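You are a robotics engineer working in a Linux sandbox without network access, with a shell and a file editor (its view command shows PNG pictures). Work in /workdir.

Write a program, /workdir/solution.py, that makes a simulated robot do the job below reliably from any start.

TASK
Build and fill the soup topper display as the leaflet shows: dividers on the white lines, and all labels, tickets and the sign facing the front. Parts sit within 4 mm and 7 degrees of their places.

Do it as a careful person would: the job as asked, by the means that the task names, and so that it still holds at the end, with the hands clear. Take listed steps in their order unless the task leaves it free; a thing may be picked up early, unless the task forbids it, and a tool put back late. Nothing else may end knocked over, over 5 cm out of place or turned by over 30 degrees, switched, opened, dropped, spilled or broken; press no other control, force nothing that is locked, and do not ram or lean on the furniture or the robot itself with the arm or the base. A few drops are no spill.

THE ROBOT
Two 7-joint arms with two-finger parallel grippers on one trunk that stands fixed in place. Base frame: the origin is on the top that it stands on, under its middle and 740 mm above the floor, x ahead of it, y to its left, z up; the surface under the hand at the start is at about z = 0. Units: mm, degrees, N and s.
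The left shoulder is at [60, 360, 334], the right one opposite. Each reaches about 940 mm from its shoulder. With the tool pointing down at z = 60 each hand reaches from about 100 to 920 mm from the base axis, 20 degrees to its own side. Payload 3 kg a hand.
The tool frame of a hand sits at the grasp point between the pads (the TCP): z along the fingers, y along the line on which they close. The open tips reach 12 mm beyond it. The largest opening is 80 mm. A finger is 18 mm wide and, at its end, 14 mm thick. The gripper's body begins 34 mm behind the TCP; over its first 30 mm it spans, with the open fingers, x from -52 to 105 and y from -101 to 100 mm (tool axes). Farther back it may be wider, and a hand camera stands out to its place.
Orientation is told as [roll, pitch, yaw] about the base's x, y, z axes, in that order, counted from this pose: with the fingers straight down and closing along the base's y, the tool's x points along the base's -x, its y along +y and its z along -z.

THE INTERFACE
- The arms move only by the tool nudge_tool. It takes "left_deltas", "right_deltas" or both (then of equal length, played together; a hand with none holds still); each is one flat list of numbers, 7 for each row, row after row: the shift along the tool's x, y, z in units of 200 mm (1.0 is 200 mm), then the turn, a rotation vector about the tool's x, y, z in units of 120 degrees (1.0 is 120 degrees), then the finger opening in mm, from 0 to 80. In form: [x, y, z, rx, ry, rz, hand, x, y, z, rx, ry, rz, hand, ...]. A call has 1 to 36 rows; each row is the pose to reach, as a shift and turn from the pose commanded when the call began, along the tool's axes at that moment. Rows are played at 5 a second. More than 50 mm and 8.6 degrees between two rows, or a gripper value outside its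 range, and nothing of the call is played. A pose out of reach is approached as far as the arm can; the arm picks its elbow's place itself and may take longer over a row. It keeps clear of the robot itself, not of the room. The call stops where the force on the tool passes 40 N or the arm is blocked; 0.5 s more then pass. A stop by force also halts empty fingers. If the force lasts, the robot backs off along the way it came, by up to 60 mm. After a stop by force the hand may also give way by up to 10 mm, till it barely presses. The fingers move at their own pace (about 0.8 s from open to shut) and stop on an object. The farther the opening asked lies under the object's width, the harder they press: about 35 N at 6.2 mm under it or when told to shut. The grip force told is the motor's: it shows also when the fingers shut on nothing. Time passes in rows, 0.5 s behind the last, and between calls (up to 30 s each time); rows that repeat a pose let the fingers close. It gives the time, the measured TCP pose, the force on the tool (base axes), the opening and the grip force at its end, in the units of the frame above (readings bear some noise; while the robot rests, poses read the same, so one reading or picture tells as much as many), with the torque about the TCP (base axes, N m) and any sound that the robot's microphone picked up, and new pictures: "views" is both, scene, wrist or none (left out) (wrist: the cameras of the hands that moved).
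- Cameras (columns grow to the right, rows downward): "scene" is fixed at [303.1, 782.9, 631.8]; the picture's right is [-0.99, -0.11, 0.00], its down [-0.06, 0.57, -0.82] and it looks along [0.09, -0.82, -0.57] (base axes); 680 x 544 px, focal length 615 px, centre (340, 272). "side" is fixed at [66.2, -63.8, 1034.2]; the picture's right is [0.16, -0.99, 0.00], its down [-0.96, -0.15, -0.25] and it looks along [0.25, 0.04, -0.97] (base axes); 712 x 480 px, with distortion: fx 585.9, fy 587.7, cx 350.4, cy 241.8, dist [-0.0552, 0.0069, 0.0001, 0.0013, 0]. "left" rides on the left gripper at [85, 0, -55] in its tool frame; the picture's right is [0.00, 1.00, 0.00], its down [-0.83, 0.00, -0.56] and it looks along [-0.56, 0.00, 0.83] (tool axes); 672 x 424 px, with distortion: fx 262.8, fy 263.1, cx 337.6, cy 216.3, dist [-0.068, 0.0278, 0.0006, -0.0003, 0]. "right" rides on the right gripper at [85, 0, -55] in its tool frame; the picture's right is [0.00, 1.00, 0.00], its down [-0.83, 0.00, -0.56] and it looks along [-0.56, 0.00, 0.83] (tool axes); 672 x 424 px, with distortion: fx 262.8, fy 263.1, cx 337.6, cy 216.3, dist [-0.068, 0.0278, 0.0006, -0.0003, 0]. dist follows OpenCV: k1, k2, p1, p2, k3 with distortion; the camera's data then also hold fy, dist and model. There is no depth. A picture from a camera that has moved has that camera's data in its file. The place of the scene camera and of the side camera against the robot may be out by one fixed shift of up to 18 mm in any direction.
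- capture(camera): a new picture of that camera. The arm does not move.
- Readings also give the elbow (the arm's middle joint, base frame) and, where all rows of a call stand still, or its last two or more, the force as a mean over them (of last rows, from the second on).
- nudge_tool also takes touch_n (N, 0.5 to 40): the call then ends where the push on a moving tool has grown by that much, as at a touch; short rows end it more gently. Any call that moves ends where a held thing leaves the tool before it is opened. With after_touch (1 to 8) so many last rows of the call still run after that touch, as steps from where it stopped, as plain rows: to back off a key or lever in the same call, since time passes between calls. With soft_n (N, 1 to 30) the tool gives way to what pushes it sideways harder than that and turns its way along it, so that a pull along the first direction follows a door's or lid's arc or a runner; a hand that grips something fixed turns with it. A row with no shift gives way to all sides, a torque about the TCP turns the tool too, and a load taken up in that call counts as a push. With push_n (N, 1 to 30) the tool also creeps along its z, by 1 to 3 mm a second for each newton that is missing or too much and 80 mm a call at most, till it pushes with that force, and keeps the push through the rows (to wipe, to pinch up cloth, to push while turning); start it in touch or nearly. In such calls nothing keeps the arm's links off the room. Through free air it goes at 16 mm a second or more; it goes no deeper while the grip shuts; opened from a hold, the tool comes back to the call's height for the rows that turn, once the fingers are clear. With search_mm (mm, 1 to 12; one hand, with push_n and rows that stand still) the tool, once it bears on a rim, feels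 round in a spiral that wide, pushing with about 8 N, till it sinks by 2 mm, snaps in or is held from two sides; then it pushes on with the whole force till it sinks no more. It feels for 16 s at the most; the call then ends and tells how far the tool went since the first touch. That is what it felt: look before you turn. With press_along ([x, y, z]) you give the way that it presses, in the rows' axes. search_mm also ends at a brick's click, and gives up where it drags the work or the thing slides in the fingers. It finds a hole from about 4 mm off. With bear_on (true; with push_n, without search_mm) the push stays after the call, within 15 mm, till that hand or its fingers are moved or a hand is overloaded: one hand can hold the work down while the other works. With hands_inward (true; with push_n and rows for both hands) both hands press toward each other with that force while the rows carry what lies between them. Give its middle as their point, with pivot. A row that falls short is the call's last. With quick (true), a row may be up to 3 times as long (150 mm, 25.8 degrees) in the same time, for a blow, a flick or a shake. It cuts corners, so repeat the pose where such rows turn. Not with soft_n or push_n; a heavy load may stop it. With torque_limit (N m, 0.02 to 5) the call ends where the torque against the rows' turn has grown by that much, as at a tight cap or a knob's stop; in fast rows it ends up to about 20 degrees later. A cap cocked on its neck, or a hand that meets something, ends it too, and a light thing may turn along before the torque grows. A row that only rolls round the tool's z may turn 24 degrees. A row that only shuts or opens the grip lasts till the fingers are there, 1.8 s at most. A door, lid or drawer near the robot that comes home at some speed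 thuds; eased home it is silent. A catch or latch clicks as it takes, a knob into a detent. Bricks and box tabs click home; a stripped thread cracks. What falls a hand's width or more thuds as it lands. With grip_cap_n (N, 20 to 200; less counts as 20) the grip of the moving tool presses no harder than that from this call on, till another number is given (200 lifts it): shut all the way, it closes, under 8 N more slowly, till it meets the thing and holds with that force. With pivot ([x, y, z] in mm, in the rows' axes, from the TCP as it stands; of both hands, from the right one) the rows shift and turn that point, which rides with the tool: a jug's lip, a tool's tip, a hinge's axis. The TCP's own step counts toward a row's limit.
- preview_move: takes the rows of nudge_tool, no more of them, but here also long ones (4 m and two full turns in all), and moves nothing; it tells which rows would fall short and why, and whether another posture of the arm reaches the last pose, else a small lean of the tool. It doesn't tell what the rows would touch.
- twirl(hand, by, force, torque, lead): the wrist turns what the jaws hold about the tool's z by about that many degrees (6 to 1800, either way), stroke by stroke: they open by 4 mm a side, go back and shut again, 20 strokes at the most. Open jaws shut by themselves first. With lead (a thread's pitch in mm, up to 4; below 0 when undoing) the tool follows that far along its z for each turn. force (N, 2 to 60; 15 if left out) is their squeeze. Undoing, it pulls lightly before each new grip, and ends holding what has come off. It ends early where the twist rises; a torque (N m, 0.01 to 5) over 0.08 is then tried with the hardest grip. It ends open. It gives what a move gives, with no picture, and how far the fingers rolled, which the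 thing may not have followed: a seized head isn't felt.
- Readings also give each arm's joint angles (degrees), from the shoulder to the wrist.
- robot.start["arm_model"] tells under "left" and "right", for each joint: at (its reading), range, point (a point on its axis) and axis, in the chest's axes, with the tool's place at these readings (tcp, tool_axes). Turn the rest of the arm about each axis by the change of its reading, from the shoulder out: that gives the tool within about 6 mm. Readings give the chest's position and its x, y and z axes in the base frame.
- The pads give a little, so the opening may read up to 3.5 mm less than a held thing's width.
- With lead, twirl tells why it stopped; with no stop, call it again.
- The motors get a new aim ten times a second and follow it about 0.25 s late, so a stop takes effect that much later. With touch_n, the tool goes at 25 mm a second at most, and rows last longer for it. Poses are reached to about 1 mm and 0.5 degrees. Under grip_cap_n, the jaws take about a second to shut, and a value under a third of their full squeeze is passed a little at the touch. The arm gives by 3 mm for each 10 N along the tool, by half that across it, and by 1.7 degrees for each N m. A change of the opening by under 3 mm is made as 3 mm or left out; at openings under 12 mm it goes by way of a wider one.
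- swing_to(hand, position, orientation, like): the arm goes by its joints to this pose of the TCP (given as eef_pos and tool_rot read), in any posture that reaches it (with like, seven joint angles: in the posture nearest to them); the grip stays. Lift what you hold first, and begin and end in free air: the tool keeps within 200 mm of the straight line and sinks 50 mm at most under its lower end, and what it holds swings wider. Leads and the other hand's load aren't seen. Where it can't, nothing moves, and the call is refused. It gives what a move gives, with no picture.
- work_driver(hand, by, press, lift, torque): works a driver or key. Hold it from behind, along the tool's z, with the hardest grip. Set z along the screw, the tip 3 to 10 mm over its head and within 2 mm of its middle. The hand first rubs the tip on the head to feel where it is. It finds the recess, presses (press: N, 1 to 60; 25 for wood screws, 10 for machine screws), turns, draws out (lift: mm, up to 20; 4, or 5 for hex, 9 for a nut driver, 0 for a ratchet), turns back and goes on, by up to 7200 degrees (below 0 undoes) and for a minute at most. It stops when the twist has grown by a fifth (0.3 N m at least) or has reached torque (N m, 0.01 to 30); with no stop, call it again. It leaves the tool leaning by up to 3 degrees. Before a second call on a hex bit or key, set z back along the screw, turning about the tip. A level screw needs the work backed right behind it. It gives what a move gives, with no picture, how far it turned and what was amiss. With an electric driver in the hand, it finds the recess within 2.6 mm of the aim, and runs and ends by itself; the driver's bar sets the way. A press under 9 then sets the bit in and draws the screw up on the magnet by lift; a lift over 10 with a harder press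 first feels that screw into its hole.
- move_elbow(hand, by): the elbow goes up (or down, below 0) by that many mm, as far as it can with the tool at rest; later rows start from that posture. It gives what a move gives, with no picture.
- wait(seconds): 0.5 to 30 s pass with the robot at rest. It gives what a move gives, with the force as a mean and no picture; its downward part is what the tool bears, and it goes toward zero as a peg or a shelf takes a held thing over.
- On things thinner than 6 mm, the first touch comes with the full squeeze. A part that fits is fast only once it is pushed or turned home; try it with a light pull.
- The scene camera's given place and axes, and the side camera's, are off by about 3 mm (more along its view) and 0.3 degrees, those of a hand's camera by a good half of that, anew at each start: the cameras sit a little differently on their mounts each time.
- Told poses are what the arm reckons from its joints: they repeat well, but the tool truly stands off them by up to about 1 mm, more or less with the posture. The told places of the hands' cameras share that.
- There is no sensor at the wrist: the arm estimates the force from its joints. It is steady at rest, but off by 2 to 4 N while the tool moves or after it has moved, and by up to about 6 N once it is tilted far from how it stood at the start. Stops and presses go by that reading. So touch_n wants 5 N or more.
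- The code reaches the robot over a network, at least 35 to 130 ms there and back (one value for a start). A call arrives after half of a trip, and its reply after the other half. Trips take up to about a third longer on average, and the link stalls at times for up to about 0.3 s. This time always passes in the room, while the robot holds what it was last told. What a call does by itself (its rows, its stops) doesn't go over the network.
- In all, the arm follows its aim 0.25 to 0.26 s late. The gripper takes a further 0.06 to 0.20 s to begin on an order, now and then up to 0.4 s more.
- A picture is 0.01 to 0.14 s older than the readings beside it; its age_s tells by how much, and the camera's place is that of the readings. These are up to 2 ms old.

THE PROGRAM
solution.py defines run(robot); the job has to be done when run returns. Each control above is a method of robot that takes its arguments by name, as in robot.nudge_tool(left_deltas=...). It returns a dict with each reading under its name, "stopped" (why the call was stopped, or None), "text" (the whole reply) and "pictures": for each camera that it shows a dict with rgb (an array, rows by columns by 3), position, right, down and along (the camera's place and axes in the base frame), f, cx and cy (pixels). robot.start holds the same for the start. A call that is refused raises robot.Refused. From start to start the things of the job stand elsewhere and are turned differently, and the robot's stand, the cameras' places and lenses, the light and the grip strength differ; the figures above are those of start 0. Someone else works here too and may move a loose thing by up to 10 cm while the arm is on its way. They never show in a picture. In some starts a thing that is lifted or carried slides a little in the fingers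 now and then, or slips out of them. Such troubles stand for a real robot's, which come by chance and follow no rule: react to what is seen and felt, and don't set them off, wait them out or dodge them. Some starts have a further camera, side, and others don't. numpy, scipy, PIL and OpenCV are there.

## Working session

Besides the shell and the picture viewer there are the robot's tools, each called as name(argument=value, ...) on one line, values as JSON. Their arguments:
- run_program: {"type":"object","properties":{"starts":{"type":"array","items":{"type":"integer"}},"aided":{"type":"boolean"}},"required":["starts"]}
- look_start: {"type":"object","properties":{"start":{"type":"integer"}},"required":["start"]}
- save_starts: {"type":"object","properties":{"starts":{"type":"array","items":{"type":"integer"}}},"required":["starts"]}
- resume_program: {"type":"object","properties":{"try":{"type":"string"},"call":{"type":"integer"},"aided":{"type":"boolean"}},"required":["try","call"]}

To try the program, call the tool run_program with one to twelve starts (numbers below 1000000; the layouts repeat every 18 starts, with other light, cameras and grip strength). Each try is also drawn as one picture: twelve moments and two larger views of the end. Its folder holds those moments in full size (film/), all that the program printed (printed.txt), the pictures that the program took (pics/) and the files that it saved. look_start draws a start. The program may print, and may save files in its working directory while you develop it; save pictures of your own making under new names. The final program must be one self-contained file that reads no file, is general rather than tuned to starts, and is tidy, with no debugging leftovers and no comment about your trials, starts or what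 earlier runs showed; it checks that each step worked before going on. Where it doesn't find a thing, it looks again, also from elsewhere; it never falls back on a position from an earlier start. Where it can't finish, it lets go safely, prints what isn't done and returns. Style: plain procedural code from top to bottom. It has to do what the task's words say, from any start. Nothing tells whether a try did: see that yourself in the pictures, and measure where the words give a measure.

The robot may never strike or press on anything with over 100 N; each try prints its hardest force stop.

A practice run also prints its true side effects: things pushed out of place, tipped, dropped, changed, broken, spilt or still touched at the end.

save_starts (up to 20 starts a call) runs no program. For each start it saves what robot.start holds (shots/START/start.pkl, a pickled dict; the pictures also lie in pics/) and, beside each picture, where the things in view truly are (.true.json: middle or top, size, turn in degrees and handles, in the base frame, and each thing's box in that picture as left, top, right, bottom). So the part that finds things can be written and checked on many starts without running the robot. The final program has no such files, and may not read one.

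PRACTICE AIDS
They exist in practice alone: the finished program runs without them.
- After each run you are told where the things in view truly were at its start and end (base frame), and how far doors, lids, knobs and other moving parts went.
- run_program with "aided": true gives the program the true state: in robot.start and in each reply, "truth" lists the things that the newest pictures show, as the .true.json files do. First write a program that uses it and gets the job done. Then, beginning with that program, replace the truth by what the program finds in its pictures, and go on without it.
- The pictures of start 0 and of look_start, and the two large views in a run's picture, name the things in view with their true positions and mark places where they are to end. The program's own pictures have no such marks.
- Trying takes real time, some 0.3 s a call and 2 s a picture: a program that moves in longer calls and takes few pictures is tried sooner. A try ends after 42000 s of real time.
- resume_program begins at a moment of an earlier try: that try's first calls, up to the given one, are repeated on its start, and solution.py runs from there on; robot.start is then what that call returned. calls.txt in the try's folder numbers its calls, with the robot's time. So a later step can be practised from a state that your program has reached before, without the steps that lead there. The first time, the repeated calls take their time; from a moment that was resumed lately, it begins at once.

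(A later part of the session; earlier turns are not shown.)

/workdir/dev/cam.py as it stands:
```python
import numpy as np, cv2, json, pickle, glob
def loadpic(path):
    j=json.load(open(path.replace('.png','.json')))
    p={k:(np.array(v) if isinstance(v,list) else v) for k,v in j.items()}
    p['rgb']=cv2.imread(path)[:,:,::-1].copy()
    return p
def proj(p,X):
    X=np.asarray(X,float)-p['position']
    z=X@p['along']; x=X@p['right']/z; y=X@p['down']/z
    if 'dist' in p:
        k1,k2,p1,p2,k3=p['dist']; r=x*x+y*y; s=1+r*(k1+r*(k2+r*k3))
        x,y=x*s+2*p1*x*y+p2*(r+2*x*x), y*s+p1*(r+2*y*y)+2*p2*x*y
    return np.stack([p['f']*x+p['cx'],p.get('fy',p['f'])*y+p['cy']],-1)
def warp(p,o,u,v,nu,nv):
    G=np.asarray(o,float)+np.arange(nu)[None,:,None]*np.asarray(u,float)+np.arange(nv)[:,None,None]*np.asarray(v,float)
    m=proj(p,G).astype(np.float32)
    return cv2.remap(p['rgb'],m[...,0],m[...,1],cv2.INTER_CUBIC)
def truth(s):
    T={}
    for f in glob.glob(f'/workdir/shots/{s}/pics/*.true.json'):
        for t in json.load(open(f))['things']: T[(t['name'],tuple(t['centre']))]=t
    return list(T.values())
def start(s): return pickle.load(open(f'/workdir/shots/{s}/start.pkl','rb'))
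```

```bash
cd /workdir/dev && cat p5_room.py p6_find.py
```

```text
# ---------------------------------------------------------------- keeping clear of things

def hand_bounds(opening):
    """Boxes around the hand in the tool frame, each with the margin that it keeps."""
    rows = [(-22, 22, -101, 101, -80, -34, 5), (-31, 31, -101, 101, -112, -65, 5),  # body
            (-52, -20, -18, 18, -82, -45, 3), (72, 112, -20, 20, -85, -48, 5), (25, 95, -14, 14, -115, -70, 5),
            (-46, 46, -90, 90, -155, -110, 5), (-52, 52, -52, 52, -290, -150, 5)]  # wrist
    for side in (1, -1):
        for x, y0, y1, z0, z1 in ((9, 0, 14, -8, 12), (10, 2, 20, -21, -8), (11, 6, 26, -34, -21)):
            rows.append((-x, x, *sorted(side * (opening / 2 + y) for y in (y0, y1)), z0, z1, 1))
    return np.array(rows, float)


def box_distance(points, bounds):
    """Distance of each point from each box; below 0 inside."""
    beyond = np.maximum(bounds[:, 0:6:2] - points[:, None], points[:, None] - bounds[:, 1:6:2])
    return np.linalg.norm(np.maximum(beyond, 0), axis=-1) + np.minimum(beyond.max(-1), 0)


def forearm(cell, hand, tool):
    """Points along the forearm, with the elbow up."""
    joint, axis = apply(tool, (0, 0, -207)), tool[:3, 2]
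    back = cell.shoulder[hand] + (0, 0, 300) - joint
    wrist = joint + 88 * unit(back - axis * (back @ axis))
    out = wrist - cell.shoulder[hand]
    length = np.linalg.norm(out)
    along = np.clip((length ** 2 + 327 ** 2 - 393 ** 2) / (2 * length), -327, 327)
    up = unit(np.array([0, 0, 1.0]) - unit(out) * unit(out)[2])
    elbow = cell.shoulder[hand] + unit(out) * along + up * np.sqrt(327 ** 2 - along ** 2)
    return wrist + np.outer((0, 0.2, 0.4), elbow - wrist)


def obstacles(cell, *but):
    """The surface points of all that stands about, and the thing that each belongs to."""
    things = [thing for thing in others(cell, *but) if thing.hand is None]
    points = np.vstack([apply(thing.pose, thing.kind.cloud) for thing in things])
    owners = np.repeat(np.arange(len(things)), [len(thing.kind.cloud) for thing in things])
    tall = (points[:, 2] > 110) & np.array([thing.kind is not ARM_FOOT for thing in things])[owners]
    return Record(things=things, points=points, owners=owners, tall=tall)


def load_room(scene, kind, pose):
    """How far a thing at that pose is from all else."""
    local = (scene.points - pose[:3, 3]) @ pose[:3, :3]
    near = (np.abs(local - kind.middle) < kind.size / 2 + 30).all(1)
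    floor = apply(pose, np.vstack([solid.corners for solid in kind.solids]))[:, 2].min()
    return min(floor, box_distance(local[near], kind.bounds).min(initial=30))


def hand_room(cell, scene, hand, tool, opening):
    """How much room the hand has to each thing of the scene, and last to the bench and its walls."""
    bounds = hand_bounds(opening)
    room = np.full(len(scene.things) + 1, 30.0)
    local = (scene.points - tool[:3, 3]) @ tool[:3, :3]
    near = ((local > (-85, -135, -320)) & (local < (145, 135, 45))).all(1)
    np.minimum.at(room, scene.owners[near], (box_distance(local[near], bounds) - bounds[:, 6]).min(1))
    arm = forearm(cell, hand, tool)
    np.minimum.at(room, scene.owners[scene.tall],
                  np.linalg.norm(scene.points[scene.tall, None] - arm, axis=-1).min(1) - 68)
    middles = apply(tool, (bounds[:, 0:6:2] + bounds[:, 1:6:2]) / 2)
    halves = (bounds[:, 1:6:2] - bounds[:, 0:6:2]) / 2 @ np.abs(tool[:3, :3]).T + bounds[:, 6:]
    (_, back), (right, _) = bench(cell)
    room[-1] = min(30, (middles - halves)[:, 2].min(), back - 8 - (middles + halves)[:, 0].max(),
                   (middles - halves)[:, 1].min() - right - 8)
    return room


def room_at(cell, scene, hand, station, opening, load=None):
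    """The least room of the hand and of its load, which is a kind and its pose in the tool."""
    tool = tool_at(station)
    room = hand_room(cell, scene, hand, tool, opening).min()
    return room if load is None else min(room, load_room(scene, load[0], tool @ load[1]))


def pushed_out(cell, hand, station):
    """The station moved away from the arms' feet and the mast, to where the hand can turn freely."""
    station = np.array(station, float)
    for centre, least in ((np.zeros(2), 200), (cell.shoulder[OTHER[hand]][:2], 250), (cell.shoulder[hand][:2], 330)):
        away = station[:2] - centre
        station[:2] += unit(away) * max(0, least - np.linalg.norm(away))
    return station


def route(cell, scene, hand, start, end, opening, load=None):
    """The lowest clear way from one station to another, as stations without the first; or None."""
    ends = [room_at(cell, scene, hand, station, opening, load) for station in (start, end)]
    far = np.linalg.norm(start[:3] - end[:3]) > 60 or np.abs(start[3:] - end[3:]).max() > 20
    lowest = max(min(start[2], end[2]), 140 if load is None and far else 0)
    for height in lowest + np.array([0, 15, 30, 50, 75, 100, 135, 175, 220, 280]):
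        ups = [np.r_[station[:2], max(station[2], height), station[3:]] for station in (start, end)]
        outs = [pushed_out(cell, hand, up) if far else up for up in ups]
        middle = [pushed_out(cell, hand, outs[0] + (outs[1] - outs[0]) * k) for k in (1 / 3, 2 / 3)] if far else []
        for way in ([outs[0], *middle, outs[1], end], [ups[0], outs[0], *middle, outs[1], ups[1], end]):
            for station in between([start, *way], 14, 7):
                needed = min(12, *(room - 1 + max(0, np.linalg.norm(station[:3] - at[:3]) - 15) / 5
                                   for room, at in zip(ends, (start, end))))
                if room_at(cell, scene, hand, station, opening, load) < needed:
                    break
            else:
                return way
    return None


def held_by(cell, hand):
    return next((thing for thing in cell.things if thing.hand == hand), None)


def travel(cell, hand, end, check=False):
    """Take the hand, with what it holds, to a station."""
    thing = held_by(cell, hand)
    load = thing and (thing.kind, thing.in_tool)
    opening = max(cell.opening[hand], cell.readings[hand + "_grip_width"])
    way = route(cell, obstacles(cell), hand, station_now(cell, hand), np.array(end, float), opening, load)
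    if way is None or (check and not in_reach(cell, hand, way)):
        raise Setback("there is no clear way for the " + hand + " hand")
    if not move(cell, hand, way, step=30 if thing else 45):
        raise Setback("the " + hand + " hand was stopped on its way")


def park(cell, hand):
    if not cell.parked[hand]:
        (_, back), (right, _) = bench(cell)
        spots = {"left": (320, 680, 430, 0, 0, 40), "right": (min(520, back - 160), right + 170, 500, 0, 0, 0)}
        travel(cell, hand, spots[hand])
        cell.parked[hand] = True
# ---------------------------------------------------------------- finding the things

SURVEY = {"left": [(430, 280, 400, 0, 30, 0), (420, 190, 380, 0, 10, -90)],
          "right": [(430, -280, 400, 0, 30, 0), (420, -200, 380, 0, 15, 90), (450, -250, 370, 0, 10, 170)]}
SECOND_SURVEY = {"left": [(480, 200, 420, 0, 20, -140), (430, 120, 420, 0, 35, -30)],
                 "right": [(430, -120, 420, 0, 35, 30), (430, -300, 400, 0, 20, -70)]}


def bench(cell):
    """Least and most x and y of the bench that the base stands on."""
    x, y = cell.bench_middle
    return (max(x + FRONT_EDGE, 0), x + BACK_WALL), (y + RIGHT_WALL, y + LEFT_EDGE)


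def around(cell, pose, reach):
    return [(max(low, middle - reach), min(high, middle + reach))
            for middle, (low, high) in zip(pose[:2, 3], bench(cell))]


def first_look(cell, stations):
    """Pictures from high above, taken before anything is known of the bench."""
    views = []
    for hand in SIDE:
        for station in stations[hand]:
            if move(cell, hand, [np.array(station, float)]):
                views.append(look(cell, hand))
        move(cell, hand, [np.array([450, 340 * SIDE[hand], 420, 0, 0, 0], float)])
    return views


def fit_base(cell, views, guess, spread=STANDING):
    pose, support = fit(cell, views, cell.base, guess, spread, reaches=(3, 2, 1.5))
    if support < 0.55:
        plate = new_thing("plate", PLATE)
        known, cell.base.pose = cell.base.pose, None
        rough = fit(cell, views, plate, guess, STANDING, reaches=(14, 9, 5, 3))[0]
        cell.base.pose = known
        return max((pose, support), fit(cell, views, cell.base, rough, spread, reaches=(3, 2, 1.5)),
                   key=lambda pair: pair[1])
    return pose, support


def find_base(cell, views):
    plate = new_thing("plate", PLATE)
    rough = search(cell, views, plate, ((120, 700), (-400, 400)), count=3)
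    if rough is None or colour_match(cell, views, plate, rough)[0] < 0.6:
        return None
    turns = [rough @ frame(angles=(0, 0, turn)) for turn in (0, 90, 180, 270)]
    return max((fit_base(cell, views, turn) for turn in turns), key=lambda pair: pair[1])[0]


def find_block(cell, views):
    rough = search(cell, views, cell.block, bench(cell), count=2)
    if rough is None or colour_match(cell, views, cell.block, rough)[0] < 0.6:
        return None
    pose = fit(cell, views, cell.block, rough, STANDING, reaches=(10, 6, 4, 2.5, 2))[0]
    ways = [pose, pose @ frame(angles=(0, 0, 180))]
    if cell.block.last_pose is not None:
        return min(ways, key=lambda way: gap(way, cell.block.last_pose)[1])
    sign = new_thing("sign", SIGN)
    return max(ways, key=lambda way: colour_match(cell, views, sign, way @ frame((STAND_X, 0, BLOCK_TOP)))[0])


def find_leaflet(cell, views):
    rough = search(cell, views, cell.leaflet, bench(cell), count=3)
    if rough is None or colour_match(cell, views, cell.leaflet, rough)[0] < 0.6:
        return None
    return fit(cell, views, cell.leaflet, rough, STANDING, reaches=(20, 14, 8, 4, 3))[0]


def find_loose(cell, views, thing, region):
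    pose = search(cell, views, thing, region, count=3)
    if pose is None:
        return None
    match, seen = colour_match(cell, views, thing, pose)
    log("  found", thing.name, pose[:3, 3], yaw(pose), "match", round(match, 2), int(seen))  #dev
    if match < 0.55 or seen < 80:
        return None
    thing.views = list(views)
    return fit(cell, views, thing, pose, STANDING, reaches=(3, 2, 2))[0]


def find_all(cell, views):
    """Look in the pictures for whatever is lost; True if nothing is any more."""
    for thing, finder in ((cell.base, find_base), (cell.leaflet, find_leaflet), (cell.block, find_block)):
        if thing.pose is None:
            pose = finder(cell, views)
            if pose is None:
                return False
            put(cell, thing, pose)
            log("  found", thing.name, pose[:3, 3], yaw(pose))  #dev
        if cell.bench_middle is None:
            cell.bench_middle = cell.base.pose[:2, 3].copy()
    if not cell.stocked:
        stock_block(cell, views)
    for thing in cell.things:
        if thing.pose is None:
            pose = find_loose(cell, views, thing, bench(cell))
            if pose is not None:
                put(cell, thing, pose)
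    return all(thing.pose is not None for thing in cell.things)


def stock_block(cell, views):
    """Note the parts that stand in the block's holders; the tickets are told by their colours."""
    parts = [(new_thing("divider", DIVIDER), frame((0, y, BLOCK_TOP))) for y in RAILS]
    parts.append((new_thing("sign", SIGN), frame((STAND_X, 0, BLOCK_TOP))))
    tickets = [new_thing(colour + " ticket", kind) for colour, kind in TICKETS.items()]
    holders = [frame((HOLDER_X, y, BLOCK_TOP)) for y in HOLDERS]
    matches = [[colour_match(cell, views, ticket, cell.block.pose @ holder)[0] for holder in holders]
               for ticket in tickets]
    parts += [(tickets[i], holders[j]) for i, j in zip(*linear_sum_assignment(matches, maximize=True))]
    log("  tickets", np.round(matches, 2).tolist())  #dev
    for thing, place in parts:
        thing.on, thing.place = cell.block, place
        put(cell, thing, cell.block.pose @ place)
        cell.things.append(thing)
    cell.stocked = True


def calibrate(cell, hand):
    """Find how the hand's camera truly sits, from pictures of the base taken all round it."""
    shots = []
    for turn, pitch, height in ((200, 0, 190), (160, 15, 200), (90, 0, 185), (-40, 0, 200), (20, 25, 190)):
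        station = np.array([*cell.base.pose[:2, 3], height, 0, pitch, -SIDE[hand] * turn])
        station[:2] += (25 - 2.5 * pitch) * unit(tool_at(station)[:2, 0])
        try:
            travel(cell, hand, station)
        except Setback:
            continue
        view = look(cell, hand)
        pose, support = fit_base(cell, [view], cell.base.pose, (8, 8, 8, 1, 1, 2))
        log("  calibration view", pose[:3, 3], round(support, 2))  #dev
        if support > 0.45:
            edges = outline(cell, view, cell.base, pose)
            shots.append((view, edges[:, :3], *find_edges(view, edges, pose, 1.5)))

    def errors(state):
        correction, pose = frame(state[:3], state[3:6]), level(cell.base.pose) @ frame(state[6:9], state[9:12])
        slack = state[12:].reshape(-1, 3)  # the arm stands a little off its told pose in each picture
        parts = [((project(view, apply(pose, points) + off, view.told @ correction) - pixels) * normal).sum(1) * weight
                 for (view, points, pixels, normal, weight), off in zip(shots, slack)]
        priors = np.array([0.1] * 3 + [1.0] * 3 + [0.02, 0.02, 3, 5, 5, 0.1] + [1.5] * slack.size)
        return np.concatenate(parts + [state * priors])

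    if len(shots) >= 3:
        state = least_squares(errors, np.zeros(12 + 3 * len(shots)), loss="soft_l1", f_scale=0.5, max_nfev=30).x
        cell.correction[hand] = frame(state[:3], state[3:6])
        put(cell, cell.base, level(cell.base.pose) @ frame(state[6:9], state[9:12]))
        log("  calibrated", hand, np.round(state[:6], 2).tolist(), cell.base.pose[:3, 3], state[12:])  #dev
    cell.calibrated[hand] = True


def survey(cell):
    """Look over the bench from above until all that is lost is found again."""
    views = []
    for stations in (SURVEY, SECOND_SURVEY):
        for hand in sorted(SIDE, key=cell.parked.get):
            park(cell, OTHER[hand])
            for station in stations[hand]:
                try:
                    travel(cell, hand, station)
                except Setback:
                    continue
                views.append(look(cell, hand))
                check_around(cell, views[-1])
            travel(cell, hand, (450, 340 * SIDE[hand], 420, 0, 0, 0))
            if find_all(cell, views):
                return
    raise Setback("not found: " + ", ".join(thing.name for thing in cell.things if thing.pose is None))


def lose(thing):
    thing.pose, thing.on, thing.place, thing.hand, thing.views = None, None, None, None, []


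def check_around(cell, view, *but):
    """Notice loose things that are no longer where they were; True if all are."""
    unchanged = True
    for thing in others(cell, *but):
        if thing.kind.grips and thing.on is None and thing.hand is None:
            match, seen = colour_match(cell, [view], thing, thing.pose)
            if match < 0.5 and seen > 300:
                log("  not there any more:", thing.name, thing.pose[:3, 3], round(match, 2), int(seen))  #dev
                lose(thing)
                unchanged = False
    return unchanged


def seat_spread(thing):
    """How a thing can be off its seat: along its slot, and leaning across it."""
    if thing.kind is DIVIDER:
        return (10, 0.7, 0.7, 2.5, 0.3, 0.7)
    if thing.kind in PRODUCTS.values():
        return (4, 3, 0.7, 0.5, 0.5, 10)
    return (0.7, 1.5, 0.7, 0.3, 3, 1.5)


def locate_carrier(cell, view, carrier):
    if carrier is cell.base:
        pose, support = fit_base(cell, [view], level(carrier.pose), (10, 10, 0.2, 0.1, 0.1, 5))
    else:
        pose, support = fit(cell, [view], carrier, level(carrier.pose), (10, 10, 0.05, 0.03, 0.03, 5))
    log("   ", carrier.name, pose[:3, 3], round(yaw(pose), 2), "support", "%.2f swell %.2f" % (support, fit.swell))  #dev
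    if support < 0.3:
        carrier.pose = None
        raise Setback("the " + carrier.name + " is not where it was")
    put(cell, carrier, pose)


def locate(cell, view, thing):
    """Measure a thing that stands close before the camera."""
    if thing.on is not None:
        locate_carrier(cell, view, thing.on)
        guess = thing.on.pose @ thing.place
        pose, support = fit(cell, [view], thing, guess, seat_spread(thing), guess, (8, 5, 3, 2, 1.5))
    else:
        if colour_match(cell, [view], thing, thing.pose)[0] < 0.5:
            thing.views = []
        thing.views = thing.views[-8:] + [view]
        images = votes(cell, thing.views, thing, apply(thing.pose, thing.kind.middle))
        guess = best_turn(thing.views, images, thing.kind, thing.pose)[1]
        pose, support = fit(cell, [view], thing, guess, STANDING)
    log("   ", thing.name, pose[:3, 3], yaw(pose), "support", round(support, 2), err(cell, thing, pose))  #dev
    if support < 0.35:
        lose(thing)
        raise Setback("the " + thing.name + " is not where it was")
    put(cell, thing, pose)


def locate_load(cell, view, thing):
    """Measure how a thing sits in the fingers: as it was taken, unless the picture clearly tells of a slide."""
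    guess, spin = view.tool @ thing.taken, 12 if thing.kind is BOTTLE else 0.2
    pose, support = fit(cell, [view], thing, guess, (1, 0.7, 0.05, 0.2, 0.05, spin), view.tool, (4, 3, 2, 1.5))
    steps = np.arange(-9, 9.1)
    slid, better = max((fit(cell, [view], thing, guess, (3, 0.5, 3, 0.4, 3, spin), view.tool, (3, 2, 1.5), start)
                        for start in best_shifts(cell, view, thing, guess, view.tool, (steps, [0], steps, [0], steps, [0]))),
                       key=lambda pair: pair[1] - 0.005 * sum(gap(pair[0], guess)))
    log("    held", thing.name, "%.2f %.2f" % (support, better), vec(np.linalg.inv(view.tool) @ pose @ np.linalg.inv(thing.taken)), vec(np.linalg.inv(view.tool) @ slid @ np.linalg.inv(thing.taken)), err(cell, thing, pose), err(cell, thing, slid))  #dev
    if better > support + 0.06:
        pose, support, thing.taken = slid, better, np.linalg.inv(view.tool) @ slid
    if support < 0.25:
        raise Setback("the " + thing.name + " cannot be seen in the fingers")
    thing.in_tool = np.linalg.inv(view.tool) @ pose
    put(cell, thing, pose)
```

```bash
cd /workdir/dev && cat p7_plan.py p8_do.py; cat rec.py lg.sh build.py ed.py
```

```text
# ---------------------------------------------------------------- choosing a hand and a grip

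def straightened(pose):
    """The pose without its small lean: whichever axis is nearest to the vertical becomes vertical."""
    axis = np.argmax(np.abs(pose[2, :3]))
    new = pose.copy()
    lean = np.cross(pose[:3, axis] * np.sign(pose[2, axis]), (0, 0, 1))
    new[:3, :3] = Rotation.from_rotvec(lean).as_matrix() @ pose[:3, :3]
    return new


def strain(cell, hand, tool):
    """How awkward a tool pose is for an arm; infinite where it is not worth trying."""
    pitch = np.degrees(np.arctan2(tool[2, 0], -tool[2, 2]))
    if abs(tool[2, 1]) > 0.2 or not -32 < pitch < 62:
        return np.inf
    out = apply(tool, (0, 0, -190)) - cell.shoulder[hand]
    near, far = np.linalg.norm(out[:2]), np.linalg.norm(out)
    bearing = np.degrees(np.arctan2(out[1], out[0]))
    roll = abs(station_of(cell, hand, tool)[5] - bearing + SIDE[hand] * 45)
    if near < 245 or far > 790 or roll > 172:
        return np.inf
    return max(pitch, -2 * pitch) * 0.7 + max(0, 295 - near) + max(0, far - 700) * 0.4 + max(0, roll - 140)


def free_height(scene, kind, pose):
    """How far a thing has to go straight up from a pose to be clear of all around it."""
    return next((height for height in range(12, 160, 3) if load_room(scene, kind, raised(pose, height)) > 3.5), None)


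def way_in(cell, hand, tool, height):
    """The stations by which the hand comes to a tool pose: drawn back, straight above it, and there."""
    above = raised(tool, height)
    return [station_of(cell, hand, pose) for pose in (above @ frame((0, 0, -max(10, 65 - height))), above, tool)]


def room_along(cell, scene, hand, stations, opening):
    return np.min([hand_room(cell, scene, hand, tool_at(station), opening)
                   for station in [stations[-1], *between(stations, 12, 7)]], 0)


def candidates(cell, things, goals):
    """Every hand and grip that might take one of the things to one of the goals, the easiest first."""
    found = []
    for thing in things:
        pose = straightened(thing.pose)
        for grip in thing.kind.grips:
            take = pose @ grip.pose
            for hand in SIDE:
                cost = strain(cell, hand, take) + grip.cost + 15 * (hand != cell.working)
                for goal, extra in goals if cost < np.inf else ():
                    leave = goal @ grip.pose
                    total = cost + extra + strain(cell, hand, leave) + 5 * (leave[0, 0] + 1)
                    if total < np.inf:
                        found.append(Record(thing=thing, hand=hand, grip=grip, goal=goal, cost=total))
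    return sorted(found, key=lambda plan: plan.cost)


def lay_out(cell, plan):
    """Work out a plan's ways in and out, and what stands in them."""
    thing, grip, hand = plan.thing, plan.grip, plan.hand
    pose, rest = straightened(thing.pose), obstacles(cell, thing)
    plan.lift, plan.drop = free_height(rest, thing.kind, pose), free_height(rest, thing.kind, plan.goal)
    plan.blockers, plan.room = [None], -1
    if plan.lift and plan.drop:
        plan.take = way_in(cell, hand, pose @ grip.pose, plan.lift)
        plan.leave = way_in(cell, hand, plan.goal @ grip.pose, plan.drop)
        room = np.minimum(room_along(cell, rest, hand, plan.take, grip.width + grip.spare),
                          room_along(cell, rest, hand, plan.leave, grip.width + RELEASE))
        alone = (thing.kind.cloud - grip.pose[:3, 3]) @ grip.pose[:3, :3]
        if box_distance(alone, hand_bounds(grip.width + grip.spare)).min() > 2:
            plan.blockers = [[*rest.things, None][k] for k in np.flatnonzero(room < 0)]
            plan.room = room.min()


def workable(cell, plan):
    """Whether the arm can do the whole of a plan from where it is."""
    hand, grip = plan.hand, plan.grip
    load = (plan.thing.kind, np.linalg.inv(grip.pose))
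    carry = route(cell, obstacles(cell, plan.thing), hand, plan.take[0], plan.leave[0], grip.width, load)
    if carry is None:
        return False
    take_over(cell, hand)
    come = route(cell, obstacles(cell), hand, station_now(cell, hand), plan.take[0], grip.width + grip.spare)
    return come is not None and in_reach(cell, hand, come + plan.take[1:] + plan.take[:1] + carry + plan.leave[1:])


def take_over(cell, hand):
    park(cell, OTHER[hand])
    cell.working = hand
    if not cell.calibrated[hand]:
        calibrate(cell, hand)


def choose(cell, things, goals):
    """The best plan that can be done now, else None, and the loose things that spoil the best other one."""
    clear, blockers, tried = [], None, 0
    plans = candidates(cell, things, goals)[:250]
    for k, plan in enumerate(plans):
        lay_out(cell, plan)
        if not plan.blockers:
            plan.cost += 2 * max(0, 6 - plan.room)
            clear.append(plan)
        elif blockers is None and all(one and one.kind in PRODUCTS.values() and one.on is None
                                      for one in plan.blockers):
            blockers = plan.blockers
        clear.sort(key=lambda one: one.cost)
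        while clear and tried < 30 and (k + 1 == len(plans) or clear[0].cost <= plans[k + 1].cost):
            best, tried = clear.pop(0), tried + 1
            log("  try", best.thing.name, best.hand, best.take[2], best.leave[2], "cost", best.cost, "room", best.room)  #dev
            if workable(cell, best):
                return best, None
    return None, blockers


def free_spots(cell, thing):
    """Poses on the open bench where a product may wait, each with its cost."""
    (_, back), (right, left) = bench(cell)
    spots = grid(np.arange(180, back - 130, 25), np.arange(right + 130, left - 130, 25))
    scene = obstacles(cell, thing)
    room = cKDTree(scene.points[scene.points[:, 2] < 200, :2]).query(spots)[0]
    from_base = np.abs((spots - cell.base.pose[:2, 3]) @ cell.base.pose[:2, :2])
    feet = np.array([np.linalg.norm(spots - shoulder[:2], axis=1) for shoulder in cell.shoulder.values()])
    costs = np.linalg.norm(spots - thing.pose[:2, 3], axis=1) / 15 + np.maximum(0, 115 - room)
    costs += np.maximum(0, 310 - feet.min(0)) / 3
    costs[(room < 55) | ((from_base[:, 0] < 235) & (from_base[:, 1] < 215))] = np.inf
    chosen = []
    while len(chosen) < 4 and costs.min() < np.inf:
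        best = np.argmin(costs)
        chosen += [(frame((*spots[best], 0), (0, 0, turn)), costs[best] + abs(turn) / 8)
                   for turn in range(-135, 181, 45)]
        costs[np.linalg.norm(spots - spots[best], axis=1) < 70] = np.inf
    return chosen
# ---------------------------------------------------------------- picking up and setting down

RELEASE = 9.0  # how much wider than a thing the fingers open to let it go
RETRIES = ((0, 0), (0, 0), (0, 1), (0, -1), (1, 0), (-1, 0), (1, 1), (-1, -1), (1, -1), (-1, 1))


def lower(cell, hand, tool, step):
    """Go down to a tool pose, and stop at a touch; gives how far above it the hand ends."""
    move(cell, hand, [station_of(cell, hand, tool, cell.readings[hand + "_joint angles"][6])], step, touch_n=7)
    return tool_now(cell, hand)[2, 3] - tool[2, 3]


def go(cell, hand, *tools, step=25):
    """A short straight move through tool poses."""
    joint = cell.readings[hand + "_joint angles"][6]
    if not move(cell, hand, [station_of(cell, hand, tool, joint) for tool in tools], step):
        raise Setback("the " + hand + " hand was stopped")


def still_holds(cell, thing):
    width = cell.readings[thing.hand + "_grip_width"]
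    return max(0.6, thing.grip.width - 5) < width < thing.grip.width + 3


def pick_up(cell, plan):
    """Grip and lift a thing as planned; False if a closer look calls for a new plan."""
    thing, hand, grip = plan.thing, plan.hand, plan.grip
    cell.opening[hand] = min(80.0, grip.width + grip.spare)
    travel(cell, hand, plan.take[0])
    view, planned = look(cell, hand), straightened(thing.pose)
    locate(cell, view, thing)
    shift, turn = gap(planned, straightened(thing.pose))
    lay_out(cell, plan)
    if not check_around(cell, view, thing) or shift > 15 or turn > 20 or plan.blockers:
        log("  new plan needed", shift, turn, [one and one.name for one in plan.blockers])  #dev
        return False
    back, above, there = [tool_at(station) for station in plan.take]
    if shift > 3 or turn > 5:
        go(cell, hand, back)
    go(cell, hand, raised(there, 26) if plan.lift < 26 and there[2, 2] < -0.99 else above)
    if lower(cell, hand, there, 4) > 3:
        go(cell, hand, above, back)
        raise Setback("the fingers met something above the " + thing.name)
    set_fingers(cell, hand, 0, grip_cap_n=thing.kind.squeeze)
    thing.in_tool = np.linalg.inv(tool_now(cell, hand)) @ straightened(thing.pose)
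    thing.in_tool[1, 3] = np.linalg.inv(grip.pose)[1, 3]
    thing.hand, thing.grip, thing.taken = hand, grip, thing.in_tool
    log("  gripped", cell.readings[hand + "_grip_width"], cell.readings[hand + "_grasp_force"], cell.readings[hand + "_ft_force"])  #dev
    if not still_holds(cell, thing):
        thing.hand = None
        set_fingers(cell, hand, grip.width + grip.spare)
        go(cell, hand, above, back)
        raise Setback("the fingers missed the " + thing.name)
    thing.on, thing.place, thing.views = None, None, []
    go(cell, hand, raised(tool_now(cell, hand), plan.lift), step=8)
    go(cell, hand, back)
    locate_load(cell, look(cell, hand), thing)
    return True


def set_down(cell, thing, carrier, place):
    """Set the held thing on its seat, which is given in the carrier's frame, and let it go."""
    hand = thing.hand

    def seat():
        return (place if carrier is None else carrier.pose @ place) @ np.linalg.inv(thing.in_tool)

    scene = obstacles(cell)
    height = free_height(scene, thing.kind, seat() @ thing.in_tool)
    stations = height and way_in(cell, hand, seat(), height)
    if not height or room_along(cell, scene, hand, stations, thing.grip.width + RELEASE).min() < -3:
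        raise Setback("there is no room to set the " + thing.name + " down")
    travel(cell, hand, stations[0])
    go(cell, hand, raised(seat(), height))
    product = thing.kind in PRODUCTS.values()
    for dx, dy in RETRIES:
        for _ in range(4):
            view = look(cell, hand)
            if carrier is not None:
                locate_carrier(cell, view, carrier)
            locate_load(cell, view, thing)
            aim = frame((0.8 * dx, 0.8 * dy, 0)) @ seat()
            shift, turn = gap(raised(aim, height), tool_now(cell, hand))
            log("    off aim", vec(np.linalg.inv(tool_now(cell, hand)) @ raised(aim, height)))  #dev
            if shift < 1.5 and turn < 0.8:
                break
            go(cell, hand, raised(aim, height + 4), raised(aim, height), step=6)
        move(cell, hand, [station_of(cell, hand, raised(aim, height - 1.5), cell.readings[hand + "_joint angles"][6])])
        short = lower(cell, hand, raised(aim, -1.5), 3 if product else 1.5) - 1.5
        log("  lowered: short", short, "lateral", (tool_now(cell, hand) - aim)[:2, 3], cell.readings[hand + "_ft_force"], cell.readings[hand + "_grip_width"])  #dev
        if not still_holds(cell, thing):
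            raise Setback("the " + thing.name + " left the fingers")
        if short < 6:
            break
        go(cell, hand, raised(aim, height + 4), raised(aim, height), step=6)
    else:
        raise Setback("the " + thing.name + " does not go into its seat")
    set_fingers(cell, hand, thing.grip.width + RELEASE)
    thing.hand, thing.on, thing.place = None, carrier, None if carrier is None else place
    put(cell, thing, place if carrier is None else carrier.pose @ place)
    above = raised(tool_now(cell, hand), 24)
    go(cell, hand, above, step=8)
    go(cell, hand, above @ frame((0, 0, -40)))
    locate(cell, look(cell, hand), thing)


def misfit(cell, thing):
    """How far a thing on the base is from its place, in mm and degrees."""
    centre = frame(thing.kind.middle)
    return gap(thing.pose @ centre, cell.base.pose @ thing.place @ centre)


def bring(cell, things, carrier, places):
    """Take one of the things to one of the places; gives the thing, or None and what is in the way."""
    for _ in range(5):
        if any(thing.pose is None for thing in cell.things):
            survey(cell)
        goals = [(place if carrier is None else carrier.pose @ place, cost) for place, cost in places]
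        plan, blockers = choose(cell, things, goals)
        if plan is None:
            return None, blockers
        place = places[next(k for k, (goal, _) in enumerate(goals) if goal is plan.goal)][0]
        if pick_up(cell, plan):
            set_down(cell, plan.thing, carrier, place)
            return plan.thing, None
    raise Setback("no steady view of the " + things[0].name)


def put_aside(cell, thing, depth=0):
    """Stand a product on a free spot of the bench."""
    log("aside:", thing.name, thing.pose[:3, 3])  #dev
    moved, blockers = bring(cell, [thing], None, free_spots(cell, thing))
    if moved is None and blockers and depth < 2:
        put_aside(cell, blockers[0], depth + 1)
    elif moved is None:
        raise Setback("the " + thing.name + " cannot be taken up")


# ---------------------------------------------------------------- the job

def leaflet_steps():
    """What goes where on the base, in the leaflet's order."""
    steps = [("divider", frame((0, y, FLOOR))) for y in LINES]
    steps += [(colour + " ticket", frame((TICKET_X, LANES[colour], FLOOR))) for colour in ("yellow", "green", "red")]
    steps += [(name, frame((x, LANES[kind.colour], FLOOR)))
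              for name, kind in PRODUCTS.items() for x in (PRODUCT_X, -PRODUCT_X)]
    return steps + [("sign", frame((SIGN_X, 0, FLOOR)))]


def occupant(cell, name, place):
    return next((thing for thing in cell.things if thing.name == name and thing.on is cell.base
                 and gap(thing.place, place)[0] < 10), None)


def do_step(cell, name, place):
    """One move towards having a thing of that name in its place."""
    there = occupant(cell, name, place)
    things = [there] if there else [thing for thing in cell.things if thing.name == name and not is_placed(cell, thing)]
    places = [(place, 0)] + [(place @ frame(angles=(0, 0, 180)), 0)] * (name == "divider")
    moved, blockers = bring(cell, things, cell.base, places)
    if moved:
        return
    if blockers:
        put_aside(cell, blockers[0])
    elif name in PRODUCTS:
        put_aside(cell, things[0])
    else:
        spare = [(frame((TICKET_X, y, FLOOR)), 0) for y in LANES.values() if "ticket" in name
                 and not any(thing.on is cell.base and gap(thing.place, frame((TICKET_X, y, FLOOR)))[0] < 5
                             for thing in cell.things)]
        if not spare or not bring(cell, things, cell.base, spare)[0]:
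            raise Setback("the " + name + " cannot be reached")


def is_placed(cell, thing):
    return any(occupant(cell, name, place) is thing for name, place in leaflet_steps())


def is_done(cell, name, place):
    thing = occupant(cell, name, place)
    if thing is None or thing.pose is None or cell.base.pose is None:
        return False
    shift, turn = misfit(cell, thing)
    log("  misfit", name, shift, turn)  #dev
    return shift < 3 and turn < 5


def recover(cell):
    """After a setback: empty the hands safely and draw them up."""
    for hand in SIDE:
        thing = held_by(cell, hand)
        if thing is not None:
            set_fingers(cell, hand, thing.grip.width + RELEASE)
            lose(thing)
        if not cell.parked[hand]:
            move(cell, hand, [station_now(cell, hand) + (0, 0, 60, 0, 0, 0)], 15)


def new_cell(robot):
    start = robot.start
    cell = Record(robot=robot, readings=start, bench_middle=None, stocked=False, working="right",
                           opening=dict.fromkeys(SIDE, 80.0), parked=dict.fromkeys(SIDE, False),
                           calibrated=dict.fromkeys(SIDE, False), correction=dict.fromkeys(SIDE, np.eye(4)),
                           grey={}, mount={}, shoulder={})
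    cell.base, cell.block = new_thing("base", BASE), new_thing("block", BLOCK)
    cell.leaflet = new_thing("leaflet", LEAFLET)
    cell.things = [cell.base, cell.block, cell.leaflet, new_thing("mast", MAST, np.eye(4))]
    cell.things += [new_thing(name, kind) for name, kind in PRODUCTS.items() for _ in range(2)]
    for hand in SIDE:
        cell.mount[hand] = np.linalg.inv(tool_now(cell, hand)) @ told_camera(start["pictures"][hand])
        cell.shoulder[hand] = np.add(start["chest position"], start["arm_model"][hand]["point"][0])
        cell.things.append(new_thing("arm foot", ARM_FOOT, frame((*cell.shoulder[hand][:2], 0))))
    return cell


def run(robot):
    cell = new_cell(robot)
    views = first_look(cell, SURVEY)
    if not find_all(cell, views):
        views += first_look(cell, SECOND_SURVEY)
        if not find_all(cell, views):
            print("Not done: nothing is built; not found:", *(t.name for t in cell.things if t.pose is None))
            return
    steps = leaflet_steps()
    for k, (name, place) in enumerate(steps):
        log("STEP", name, place[:2, 3], cell.readings["time_s"])  #dev
        for _ in range(5):
            try:
                do_step(cell, name, place)
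            except Setback as setback:
                log("SETBACK", setback)  #dev
                recover(cell)
            if is_done(cell, name, place):
                break
        else:
            print("Not done:", ", ".join(name for name, _ in steps[k:]))
            break
    for hand in sorted(SIDE, key=cell.parked.get):
        park(cell, hand)
# development only: records every call of a try
import pickle as _pickle, time as _time
class _Rec:
    def __init__(s, robot):
        s._r=robot; s.start=robot.start; s.Refused=robot.Refused; s._f=open('rec.pkl','wb'); s.n=0; s.truth=robot.start.get('truth'); s._put('start',{},robot.start)
    def _put(s,name,kw,r):
        if isinstance(r,dict) and r.get('pictures'):
            r=dict(r); r['pictures']={k:{**p,'rgb':cv2.imencode('.png',p['rgb'],[cv2.IMWRITE_PNG_COMPRESSION,1])[1]} for k,p in r['pictures'].items()}
        _pickle.dump((name,kw,r),s._f); s._f.flush()
    def __getattr__(s,name):
        def call(**kw):
            try: r=getattr(s._r,name)(**kw)
            except s.Refused as e:
                s._put(name,kw,'refused: '+str(e)); log('REFUSED',name,str(e)[:200]); raise
            s.n+=1
            if r.get('truth'): s.truth=r['truth']
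            s._put(name,kw,r)
            if r.get('stopped'): log('   stop:',r['stopped'][:150])
            for l in r['text'].split('\n'):
                if name!='preview_move' and ('reach' in l or 'hear' in l or 'sound' in l.lower()): log('   text:',l[:200])
            return r
        return call
_log=[None,None]
def log(*a):
    if _log[0] is None: _log[0]=open('log.txt','w')
    a=[np.round(x,1).tolist() if isinstance(x,(np.ndarray,float)) else x for x in a]
    print('[%d]'%(_log[1].n if _log[1] else 0),*a,file=_log[0],flush=True)
_run=run
def run(robot):
    import traceback
    _log[1]=_Rec(robot); t=_time.process_time()
    try: _run(_log[1])
    except Exception:
        log(traceback.format_exc()); print(traceback.format_exc()[-400:])
    log('cpu',_time.process_time()-t)
def yaw(p): return float(np.degrees(np.arctan2(p[1,0],p[0,0])))
def vec(T): return np.r_[T[:3,3],Rotation.from_matrix(T[:3,:3]).as_rotvec(degrees=True)]
def err(cell,thing,pose):
    T=getattr(cell.robot,'truth',None) or []; w=thing.name.split(); c=apply(pose,thing.kind.middle)
    T=[t for t in T if w[0] in t['name'] and w[-1] in t['name']]
    if not T: return ''
    t=min(T,key=lambda t:np.linalg.norm(t['centre']-c)); d=wrap(yaw(pose)-t['yaw']-90)
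    if thing.kind is DIVIDER: d=wrap(2*d)/2
    return 'ERR %s %.1f tilt %.1f/%s'%(np.round(c-t['centre'],1).tolist(),d,np.degrees(np.arccos(min(1,pose[2,2]))),t['tilt'])
def _snap(name):
    f=globals()[name]
    def g(cell,view,thing,*a,**k):
        ix=lambda t:None if t is None else [o is t for o in cell.things].index(True)
        st=dict(things=[(t.name,t.pose,ix(t.on),t.place,t.hand,t.in_tool,t.grip and dict(vars(t.grip)),{q:getattr(t,q) for q in ('taken',) if hasattr(t,q)}) for t in cell.things],thing=ix(thing),
                correction=dict(cell.correction),grey=dict(cell.grey),hand=view.hand,bench=cell.bench_middle,args=(a,k))
        _log[1]._put('snap:'+name,st,None)
        return f(cell,view,thing,*a,**k)
    globals()[name]=g
for _n in ('locate','locate_load'): _snap(_n)
#!/bin/bash
grep -v "stop: stopped in row.*changed by as much\|move ended\|calibration view" /workdir/runs/$1/log.txt | sed 's/-0\.0\b/0/g; s/\b0\.0\b/0/g; s/, /,/g; s/  */ /g' | cut -c1-${2:-200}
import glob,sys
src='\n\n'.join(open(f).read() for f in sorted(glob.glob('/workdir/dev/p[0-9]_*.py')))
if 'final' in sys.argv: src='\n'.join(l for l in src.split('\n') if not l.rstrip().endswith('#dev'))
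else: src+='\n\n'+open('/workdir/dev/rec.py').read()
open('/workdir/solution.py','w').write(src); compile(src,'solution.py','exec'); print(len(src.split('\n')),'lines')
def sub(f,a,b,n=1):
    s=open('/workdir/dev/'+f).read(); assert s.count(a)>=1,(f,a); assert n==0 or s.count(a)==n,(f,a,s.count(a)); open('/workdir/dev/'+f,'w').write(s.replace(a,b))
def func(f,name,new):
    import re
    s=open('/workdir/dev/'+f).read(); m=re.search(r'^def '+name+r'\(.*?(?=^\S|\Z)',s[s.index('def '+name+'('):],re.S|re.M); a=s.index('def '+name+'(')
    body=s[a:]; k=re.search(r'\n\n\n(?=\S)',body); end=a+k.start() if k else len(s.rstrip('\n'))
    open('/workdir/dev/'+f,'w').write(s[:a]+new.strip('\n')+s[end:])
```

```bash
cd /workdir/dev; ls /workdir/runs; cat calls.py; cat off.py; cat t7.py; cat dry.py
```

```text
002_start0
003_start14
004_start14
005_start14
006_start1
006_start12
006_start3
006_start6
006_start7
006_start9
007_start14
007_start15
007_start17
007_start2
007_start4
007_start5
008_start0
008_start7
009_start0
009_start12
009_start7
010_start0
010_start7
010_start9
011_start16
011_start8
import sys,numpy as np
from load import load
R=[r for r in load(sys.argv[1],False)[1:] if not r[0].startswith('snap') and isinstance(r[2],dict)]
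a,b=int(sys.argv[2]),int(sys.argv[3]); w=sys.argv[4] if len(sys.argv)>4 else None
for i in range(a,b+1):
    n,kw,r=R[i-1]
    h='left' if 'left_deltas' in kw or kw.get('camera')=='left' else 'right'
    rows=len(kw.get(h+'_deltas',[]))//7
    print(i,n[:5],h,rows,{k:v for k,v in kw.items() if 'deltas' not in k and k!='camera'},*[r.get(k) for k in ('time_s',h+'_eef_pos',h+'_tool_rot',h+'_grip_width',h+'_grasp_force',h+'_ft_force')] if n!='capture' else '',(r.get('stopped') or '')[:70])
    if w and r.get('truth') and n=='capture': print('     ',[(t['centre'],t['yaw'],t['tilt']) for t in r['truth'] if w in t['name']])
import sys,time; sys.path.insert(0,'/workdir/dev')
import glob as _g
for _f in sorted(_g.glob('/workdir/dev/p[0-9]_*.py')): exec(compile(open(_f).read(),_f,'exec'))
from load import load
from cam import truth
def mkcell(start):
    cell=SimpleNamespace(readings=start,grey={},correction={h:np.eye(4) for h in SIDE},mount={},opening={'left':80,'right':80},shoulder={'left':np.array([60,360,334.]),'right':np.array([60,-360,334.])})
    for h in SIDE: cell.mount[h]=np.linalg.inv(tool_now(cell,h))@told_camera(start['pictures'][h])
    cell.base,cell.block,cell.leaflet=new_thing('base',BASE),new_thing('block',BLOCK),new_thing('leaflet',LEAFLET)
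    cell.things=[cell.base,cell.block,cell.leaflet,new_thing('mast',MAST,np.eye(4))]+[new_thing('foot',ARM_FOOT,frame((60,y,0))) for y in (360,-360)]
    return cell
def views_of(cell,R):
    V=[]
    for n,kw,r in R:
        if n=='capture': V.append(make_view(cell,kw['camera'],r['pictures'][kw['camera']])); V[-1].truth=r.get('truth')
        elif isinstance(r,dict) and 'left_eef_pos' in r: cell.readings=r
    return V
def yaw(p): return float(np.degrees(np.arctan2(p[1,0],p[0,0])))
def draw(cell,v,things=None,z=2,allc=False):
    im=cv2.resize(np.clip((v.rgb*v.gain)[...,::-1]*125,0,255).astype(np.uint8),None,fx=z,fy=z,interpolation=cv2.INTER_CUBIC)
    for t in things or others(cell):
        P=t.kind.cloud if t.kind.colour is None else outline(cell,v,t,t.pose)[:,:3]
        for a in project(v,apply(t.pose,P)):
            if abs(a).max()<2000: cv2.circle(im,tuple(np.int32(((a+.5)*z-.5)*16)),12,(255,255,0),-1,cv2.LINE_AA,4)
    return im[::-1,::-1]
def log(*a):
    if VERB: print(*[np.round(x,1).tolist() if isinstance(x,(np.ndarray,float)) else x for x in a])
VERB=False
_src=open('/workdir/dev/rec.py').read(); exec(_src[_src.index('def vec'):_src.index('def _snap')])
KINDS={'base':BASE,'block':BLOCK,'leaflet':LEAFLET,'mast':MAST,'arm foot':ARM_FOOT,'divider':DIVIDER,'sign':SIGN,**PRODUCTS,**{c+' ticket':k for c,k in TICKETS.items()}}
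def snaps(run,which=None):
    """yields (call number, function, cell, view, thing) as they stood when the function was called"""
    R=load(run); n=0; start=R[0][2]; rd=start; pic={}; tr=None
    for name,kw,r in R[1:]:
        if name.startswith('snap:'):
            if which and name[5:]!=which: continue
            cell=new_cell(SimpleNamespace(start=start,truth=tr)); cell.readings=rd
            cell.correction,cell.grey,cell.bench_middle=kw['correction'],kw['grey'],kw['bench']
            cell.things=[new_thing(t[0],KINDS[t[0]],t[1]) for t in kw['things']]
            for th,t in zip(cell.things,kw['things']):
                th.on=None if t[2] is None else cell.things[t[2]]; th.place,th.hand,th.in_tool,th.grip=t[3:7]; th.grip=Record(**th.grip) if isinstance(th.grip,dict) else th.grip
                for q,v in t[7].items(): setattr(th,q,v)
            cell.base,cell.block,cell.leaflet=cell.things[:3]; cell.args=kw['args']
            yield n,name[5:],cell,make_view(cell,kw['hand'],pic[kw['hand']]),cell.things[kw['thing']]
        elif isinstance(r,dict):
            n+=1; tr=r.get('truth') or tr
            if name=='capture': pic.update(r['pictures'])
            elif 'left_eef_pos' in r: rd=r
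def crop(im,view,pts,z=2,m=40):
    H,W=im.shape[:2]; p=(project(view,pts)+.5)*z; p=np.c_[W-p[:,0],H-p[:,1]]
    a=np.clip(np.int32(p.min(0)-m),0,None); b=np.int32(p.max(0)+m); return im[a[1]:b[1],a[0]:b[0]]
def sheet(name,ims,cols):
    H=max(i.shape[0] for i in ims);W=max(i.shape[1] for i in ims)
    o=np.zeros(((len(ims)+cols-1)//cols*H,cols*W,3),np.uint8)
    for k,i in enumerate(ims): o[k//cols*H:k//cols*H+i.shape[0],k%cols*W:k%cols*W+i.shape[1]]=i
    cv2.imwrite('/workdir/view/'+name+'.png',o)
from off import *
VERB=True
import off; off.VERB=True
first={}
for n,f,cell,v,t in snaps(sys.argv[1],sys.argv[2] if len(sys.argv)>2 else None):
    k=[o is t for o in cell.things].index(True)
    if f=='locate_load' and t.taken is None: t.taken=first.setdefault(k,t.in_tool)
    print(n,end=' '); t0=time.time()
    try: globals()[f](cell,v,t)
    except Setback as e: print(e)
print(time.time()-t0)
# planner dry run: perfect perception, no physics, rough IK
import off; from off import *
import cam
from scipy.spatial.transform import Rotation as Rot
def fk(m,q):
    T=np.eye(4); ax=[];pt=[]
    for a,p,d in zip(m['axis'],m['point'],np.subtract(q,m['at'])):
        a=np.array(a);p=np.array(p); ax.append(T[:3,:3]@a); pt.append(apply(T,p))
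        M=np.eye(4); M[:3,:3]=Rot.from_rotvec(a*d,degrees=True).as_matrix(); M[:3,3]=p-M[:3,:3]@p; T=T@M
    E=np.eye(4); E[:3,:3]=np.array(m['tool_axes']).T; E[:3,3]=m['tcp']; return T@E,np.array(ax),np.array(pt)
def ik(m,q,goal):
    goal=frame((0,0,-334))@goal; lo,hi=np.array(m['range']).T; q=np.array(q,float)
    for it in range(25):
        T,ax,pt=fk(m,q); e=np.r_[goal[:3,3]-T[:3,3],200*Rot.from_matrix(goal[:3,:3]@T[:3,:3].T).as_rotvec()]
        if np.linalg.norm(e)<.5 and it>2: return q,True
        J=np.c_[np.cross(ax,T[:3,3]-pt),200*ax].T; P=J.T@np.linalg.inv(J@J.T+30*np.eye(6))
        g=np.cross(ax,pt[3]-pt)[:,2]*(np.arange(7)<3)/1500-np.radians(np.maximum(0,q-hi+12)-np.maximum(0,lo+12-q))
        q=np.clip(q+np.degrees(np.clip(P@e+(np.eye(7)-P@J)@g*(it<3),-.3,.3)),lo,hi)
    return q,np.linalg.norm(e)<4
class Fake:
    class Refused(Exception): pass
    def __init__(s,k): s.start=cam.start(k); s.r=dict(s.start); s.truth=None; s.n=0; s.cell=None
    def play(s,kw):
        h='left' if 'left_deltas' in kw else 'right'; T=tool_at([*s.r[h+'_eef_pos'],*s.r[h+'_tool_rot']]); q=s.r[h+'_joint angles']; bad=[]
        for k,row in enumerate(np.reshape(kw[h+'_deltas'],(-1,7))):
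            L=np.eye(4); L[:3,3]=row[:3]*200; L[:3,:3]=Rot.from_rotvec(row[3:6]*120,degrees=True).as_matrix(); G=T@L
            q,ok=ik(s.start['arm_model'][h],q,G)
            if not ok: bad.append((k,np.int32(q).tolist()))
        return h,G,q,row[6],bad
    def preview_move(s,**kw):
        bad=s.play(kw)[4]; return {'text':'fall short %s'%bad[:1] if bad else 'ok'}
    def nudge_tool(s,**kw):
        h,G,q,w,bad=s.play(kw); s.n+=1
        if bad: print('   (out of reach',h,np.int32(G[:3,3]),bad[0],')')
        if 'grip_cap_n' in kw: s.w=s.plan.grip.width
        elif w>0: s.w=0
        s.r={**s.r,h+'_eef_pos':G[:3,3],h+'_tool_rot':Rot.from_matrix((G@DOWN)[:3,:3]).as_euler('xyz',degrees=True),h+'_joint angles':q,h+'_grip_width':max(w,s.w),'stopped':None}
        return s.r
def setup(cell,k):
    T=cam.truth(k); P=lambda t:frame((*t['centre'][:2],0),(0,0,t['yaw']+90)); get=lambda w:[t for t in T if w in t['name']]
    d=get('divider'); base=get('display base') or [{'centre':[{0:368}.get(k,0),8],'yaw':-90}]
    put(cell,cell.base,frame((*BASES[k],0))); cell.bench_middle=np.array(BASES[k],float)
    put(cell,cell.block,frame((*np.mean([t['centre'][:2] for t in d],0),0),(0,0,d[0]['yaw']+90))); put(cell,cell.leaflet,P(get('leaflet')[0]))
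    for n in PRODUCTS:
        for th,t in zip([x for x in cell.things if x.name==n],get(n.split()[0])): put(cell,th,P(t))
    parts=[(new_thing('divider',DIVIDER),frame((0,y,BLOCK_TOP))) for y in RAILS]+[(new_thing('sign',SIGN),frame((STAND_X,0,BLOCK_TOP)))]
    parts+=[(new_thing(c+' ticket',TICKETS[c]),frame((HOLDER_X,y,BLOCK_TOP))) for c,y in (('yellow',63),('green',0),('red',-63))]
    for th,pl in parts: th.on,th.place=cell.block,pl; put(cell,th,cell.block.pose@pl); cell.things.append(th)
    cell.stocked=True; cell.calibrated=dict.fromkeys(SIDE,True)
    for th in cell.things:
        if th.pose is None: print('   (no truth for',th.name,')'); put(cell,th,frame((BASES[k][0]+200,BASES[k][1]-450,0)))
    return True
import json,os
BASES={}
for k in range(18):
    b=[t for t in cam.truth(k) if 'display base' in t['name']]
    BASES[k]=b[0]['centre'][:2] if b else None
BASES.update({int(k):v for k,v in json.load(open('/workdir/dev/bases.json')).items()} if os.path.exists('/workdir/dev/bases.json') else {})
if __name__=='__main__':
  off.VERB='v' in sys.argv
  for k in [int(a) for a in sys.argv[1:] if a!='v']:
    R=Fake(k); R.w=0; t0=time.time(); out=[]
    if BASES[k] is None: print(k,'no base'); continue
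    off.first_look=lambda c,s:[]; off.find_all=lambda c,v:setup(c,k); off.look=lambda c,h:None
    for n in ('locate','locate_load','locate_carrier'): setattr(off,n,lambda *a,**kw:None)
    off.check_around=lambda *a:True
    def pk(cell,plan,f=pick_up):
        R.plan=plan; out.append('%s%s%s/%d%s'%(plan.hand[0].upper(),plan.thing.name[:3],'' if np.linalg.norm(plan.goal[:2,3]-cell.base.pose[:2,3])<110 else '>aside',round(plan.take[2][4]),'e' if plan.grip.width==32 else '')); return f(cell,plan)
    off.pick_up=pk
    def rc(cell,*a): out.append('SETBACK(%s)'%sys.exc_info()[1]); return recover(cell,*a)
    off.recover=rc
    try: off.run(R)
    except Exception: import traceback; traceback.print_exc()
    print(k,' '.join(out),'%ds'%(time.time()-t0),flush=True)
```

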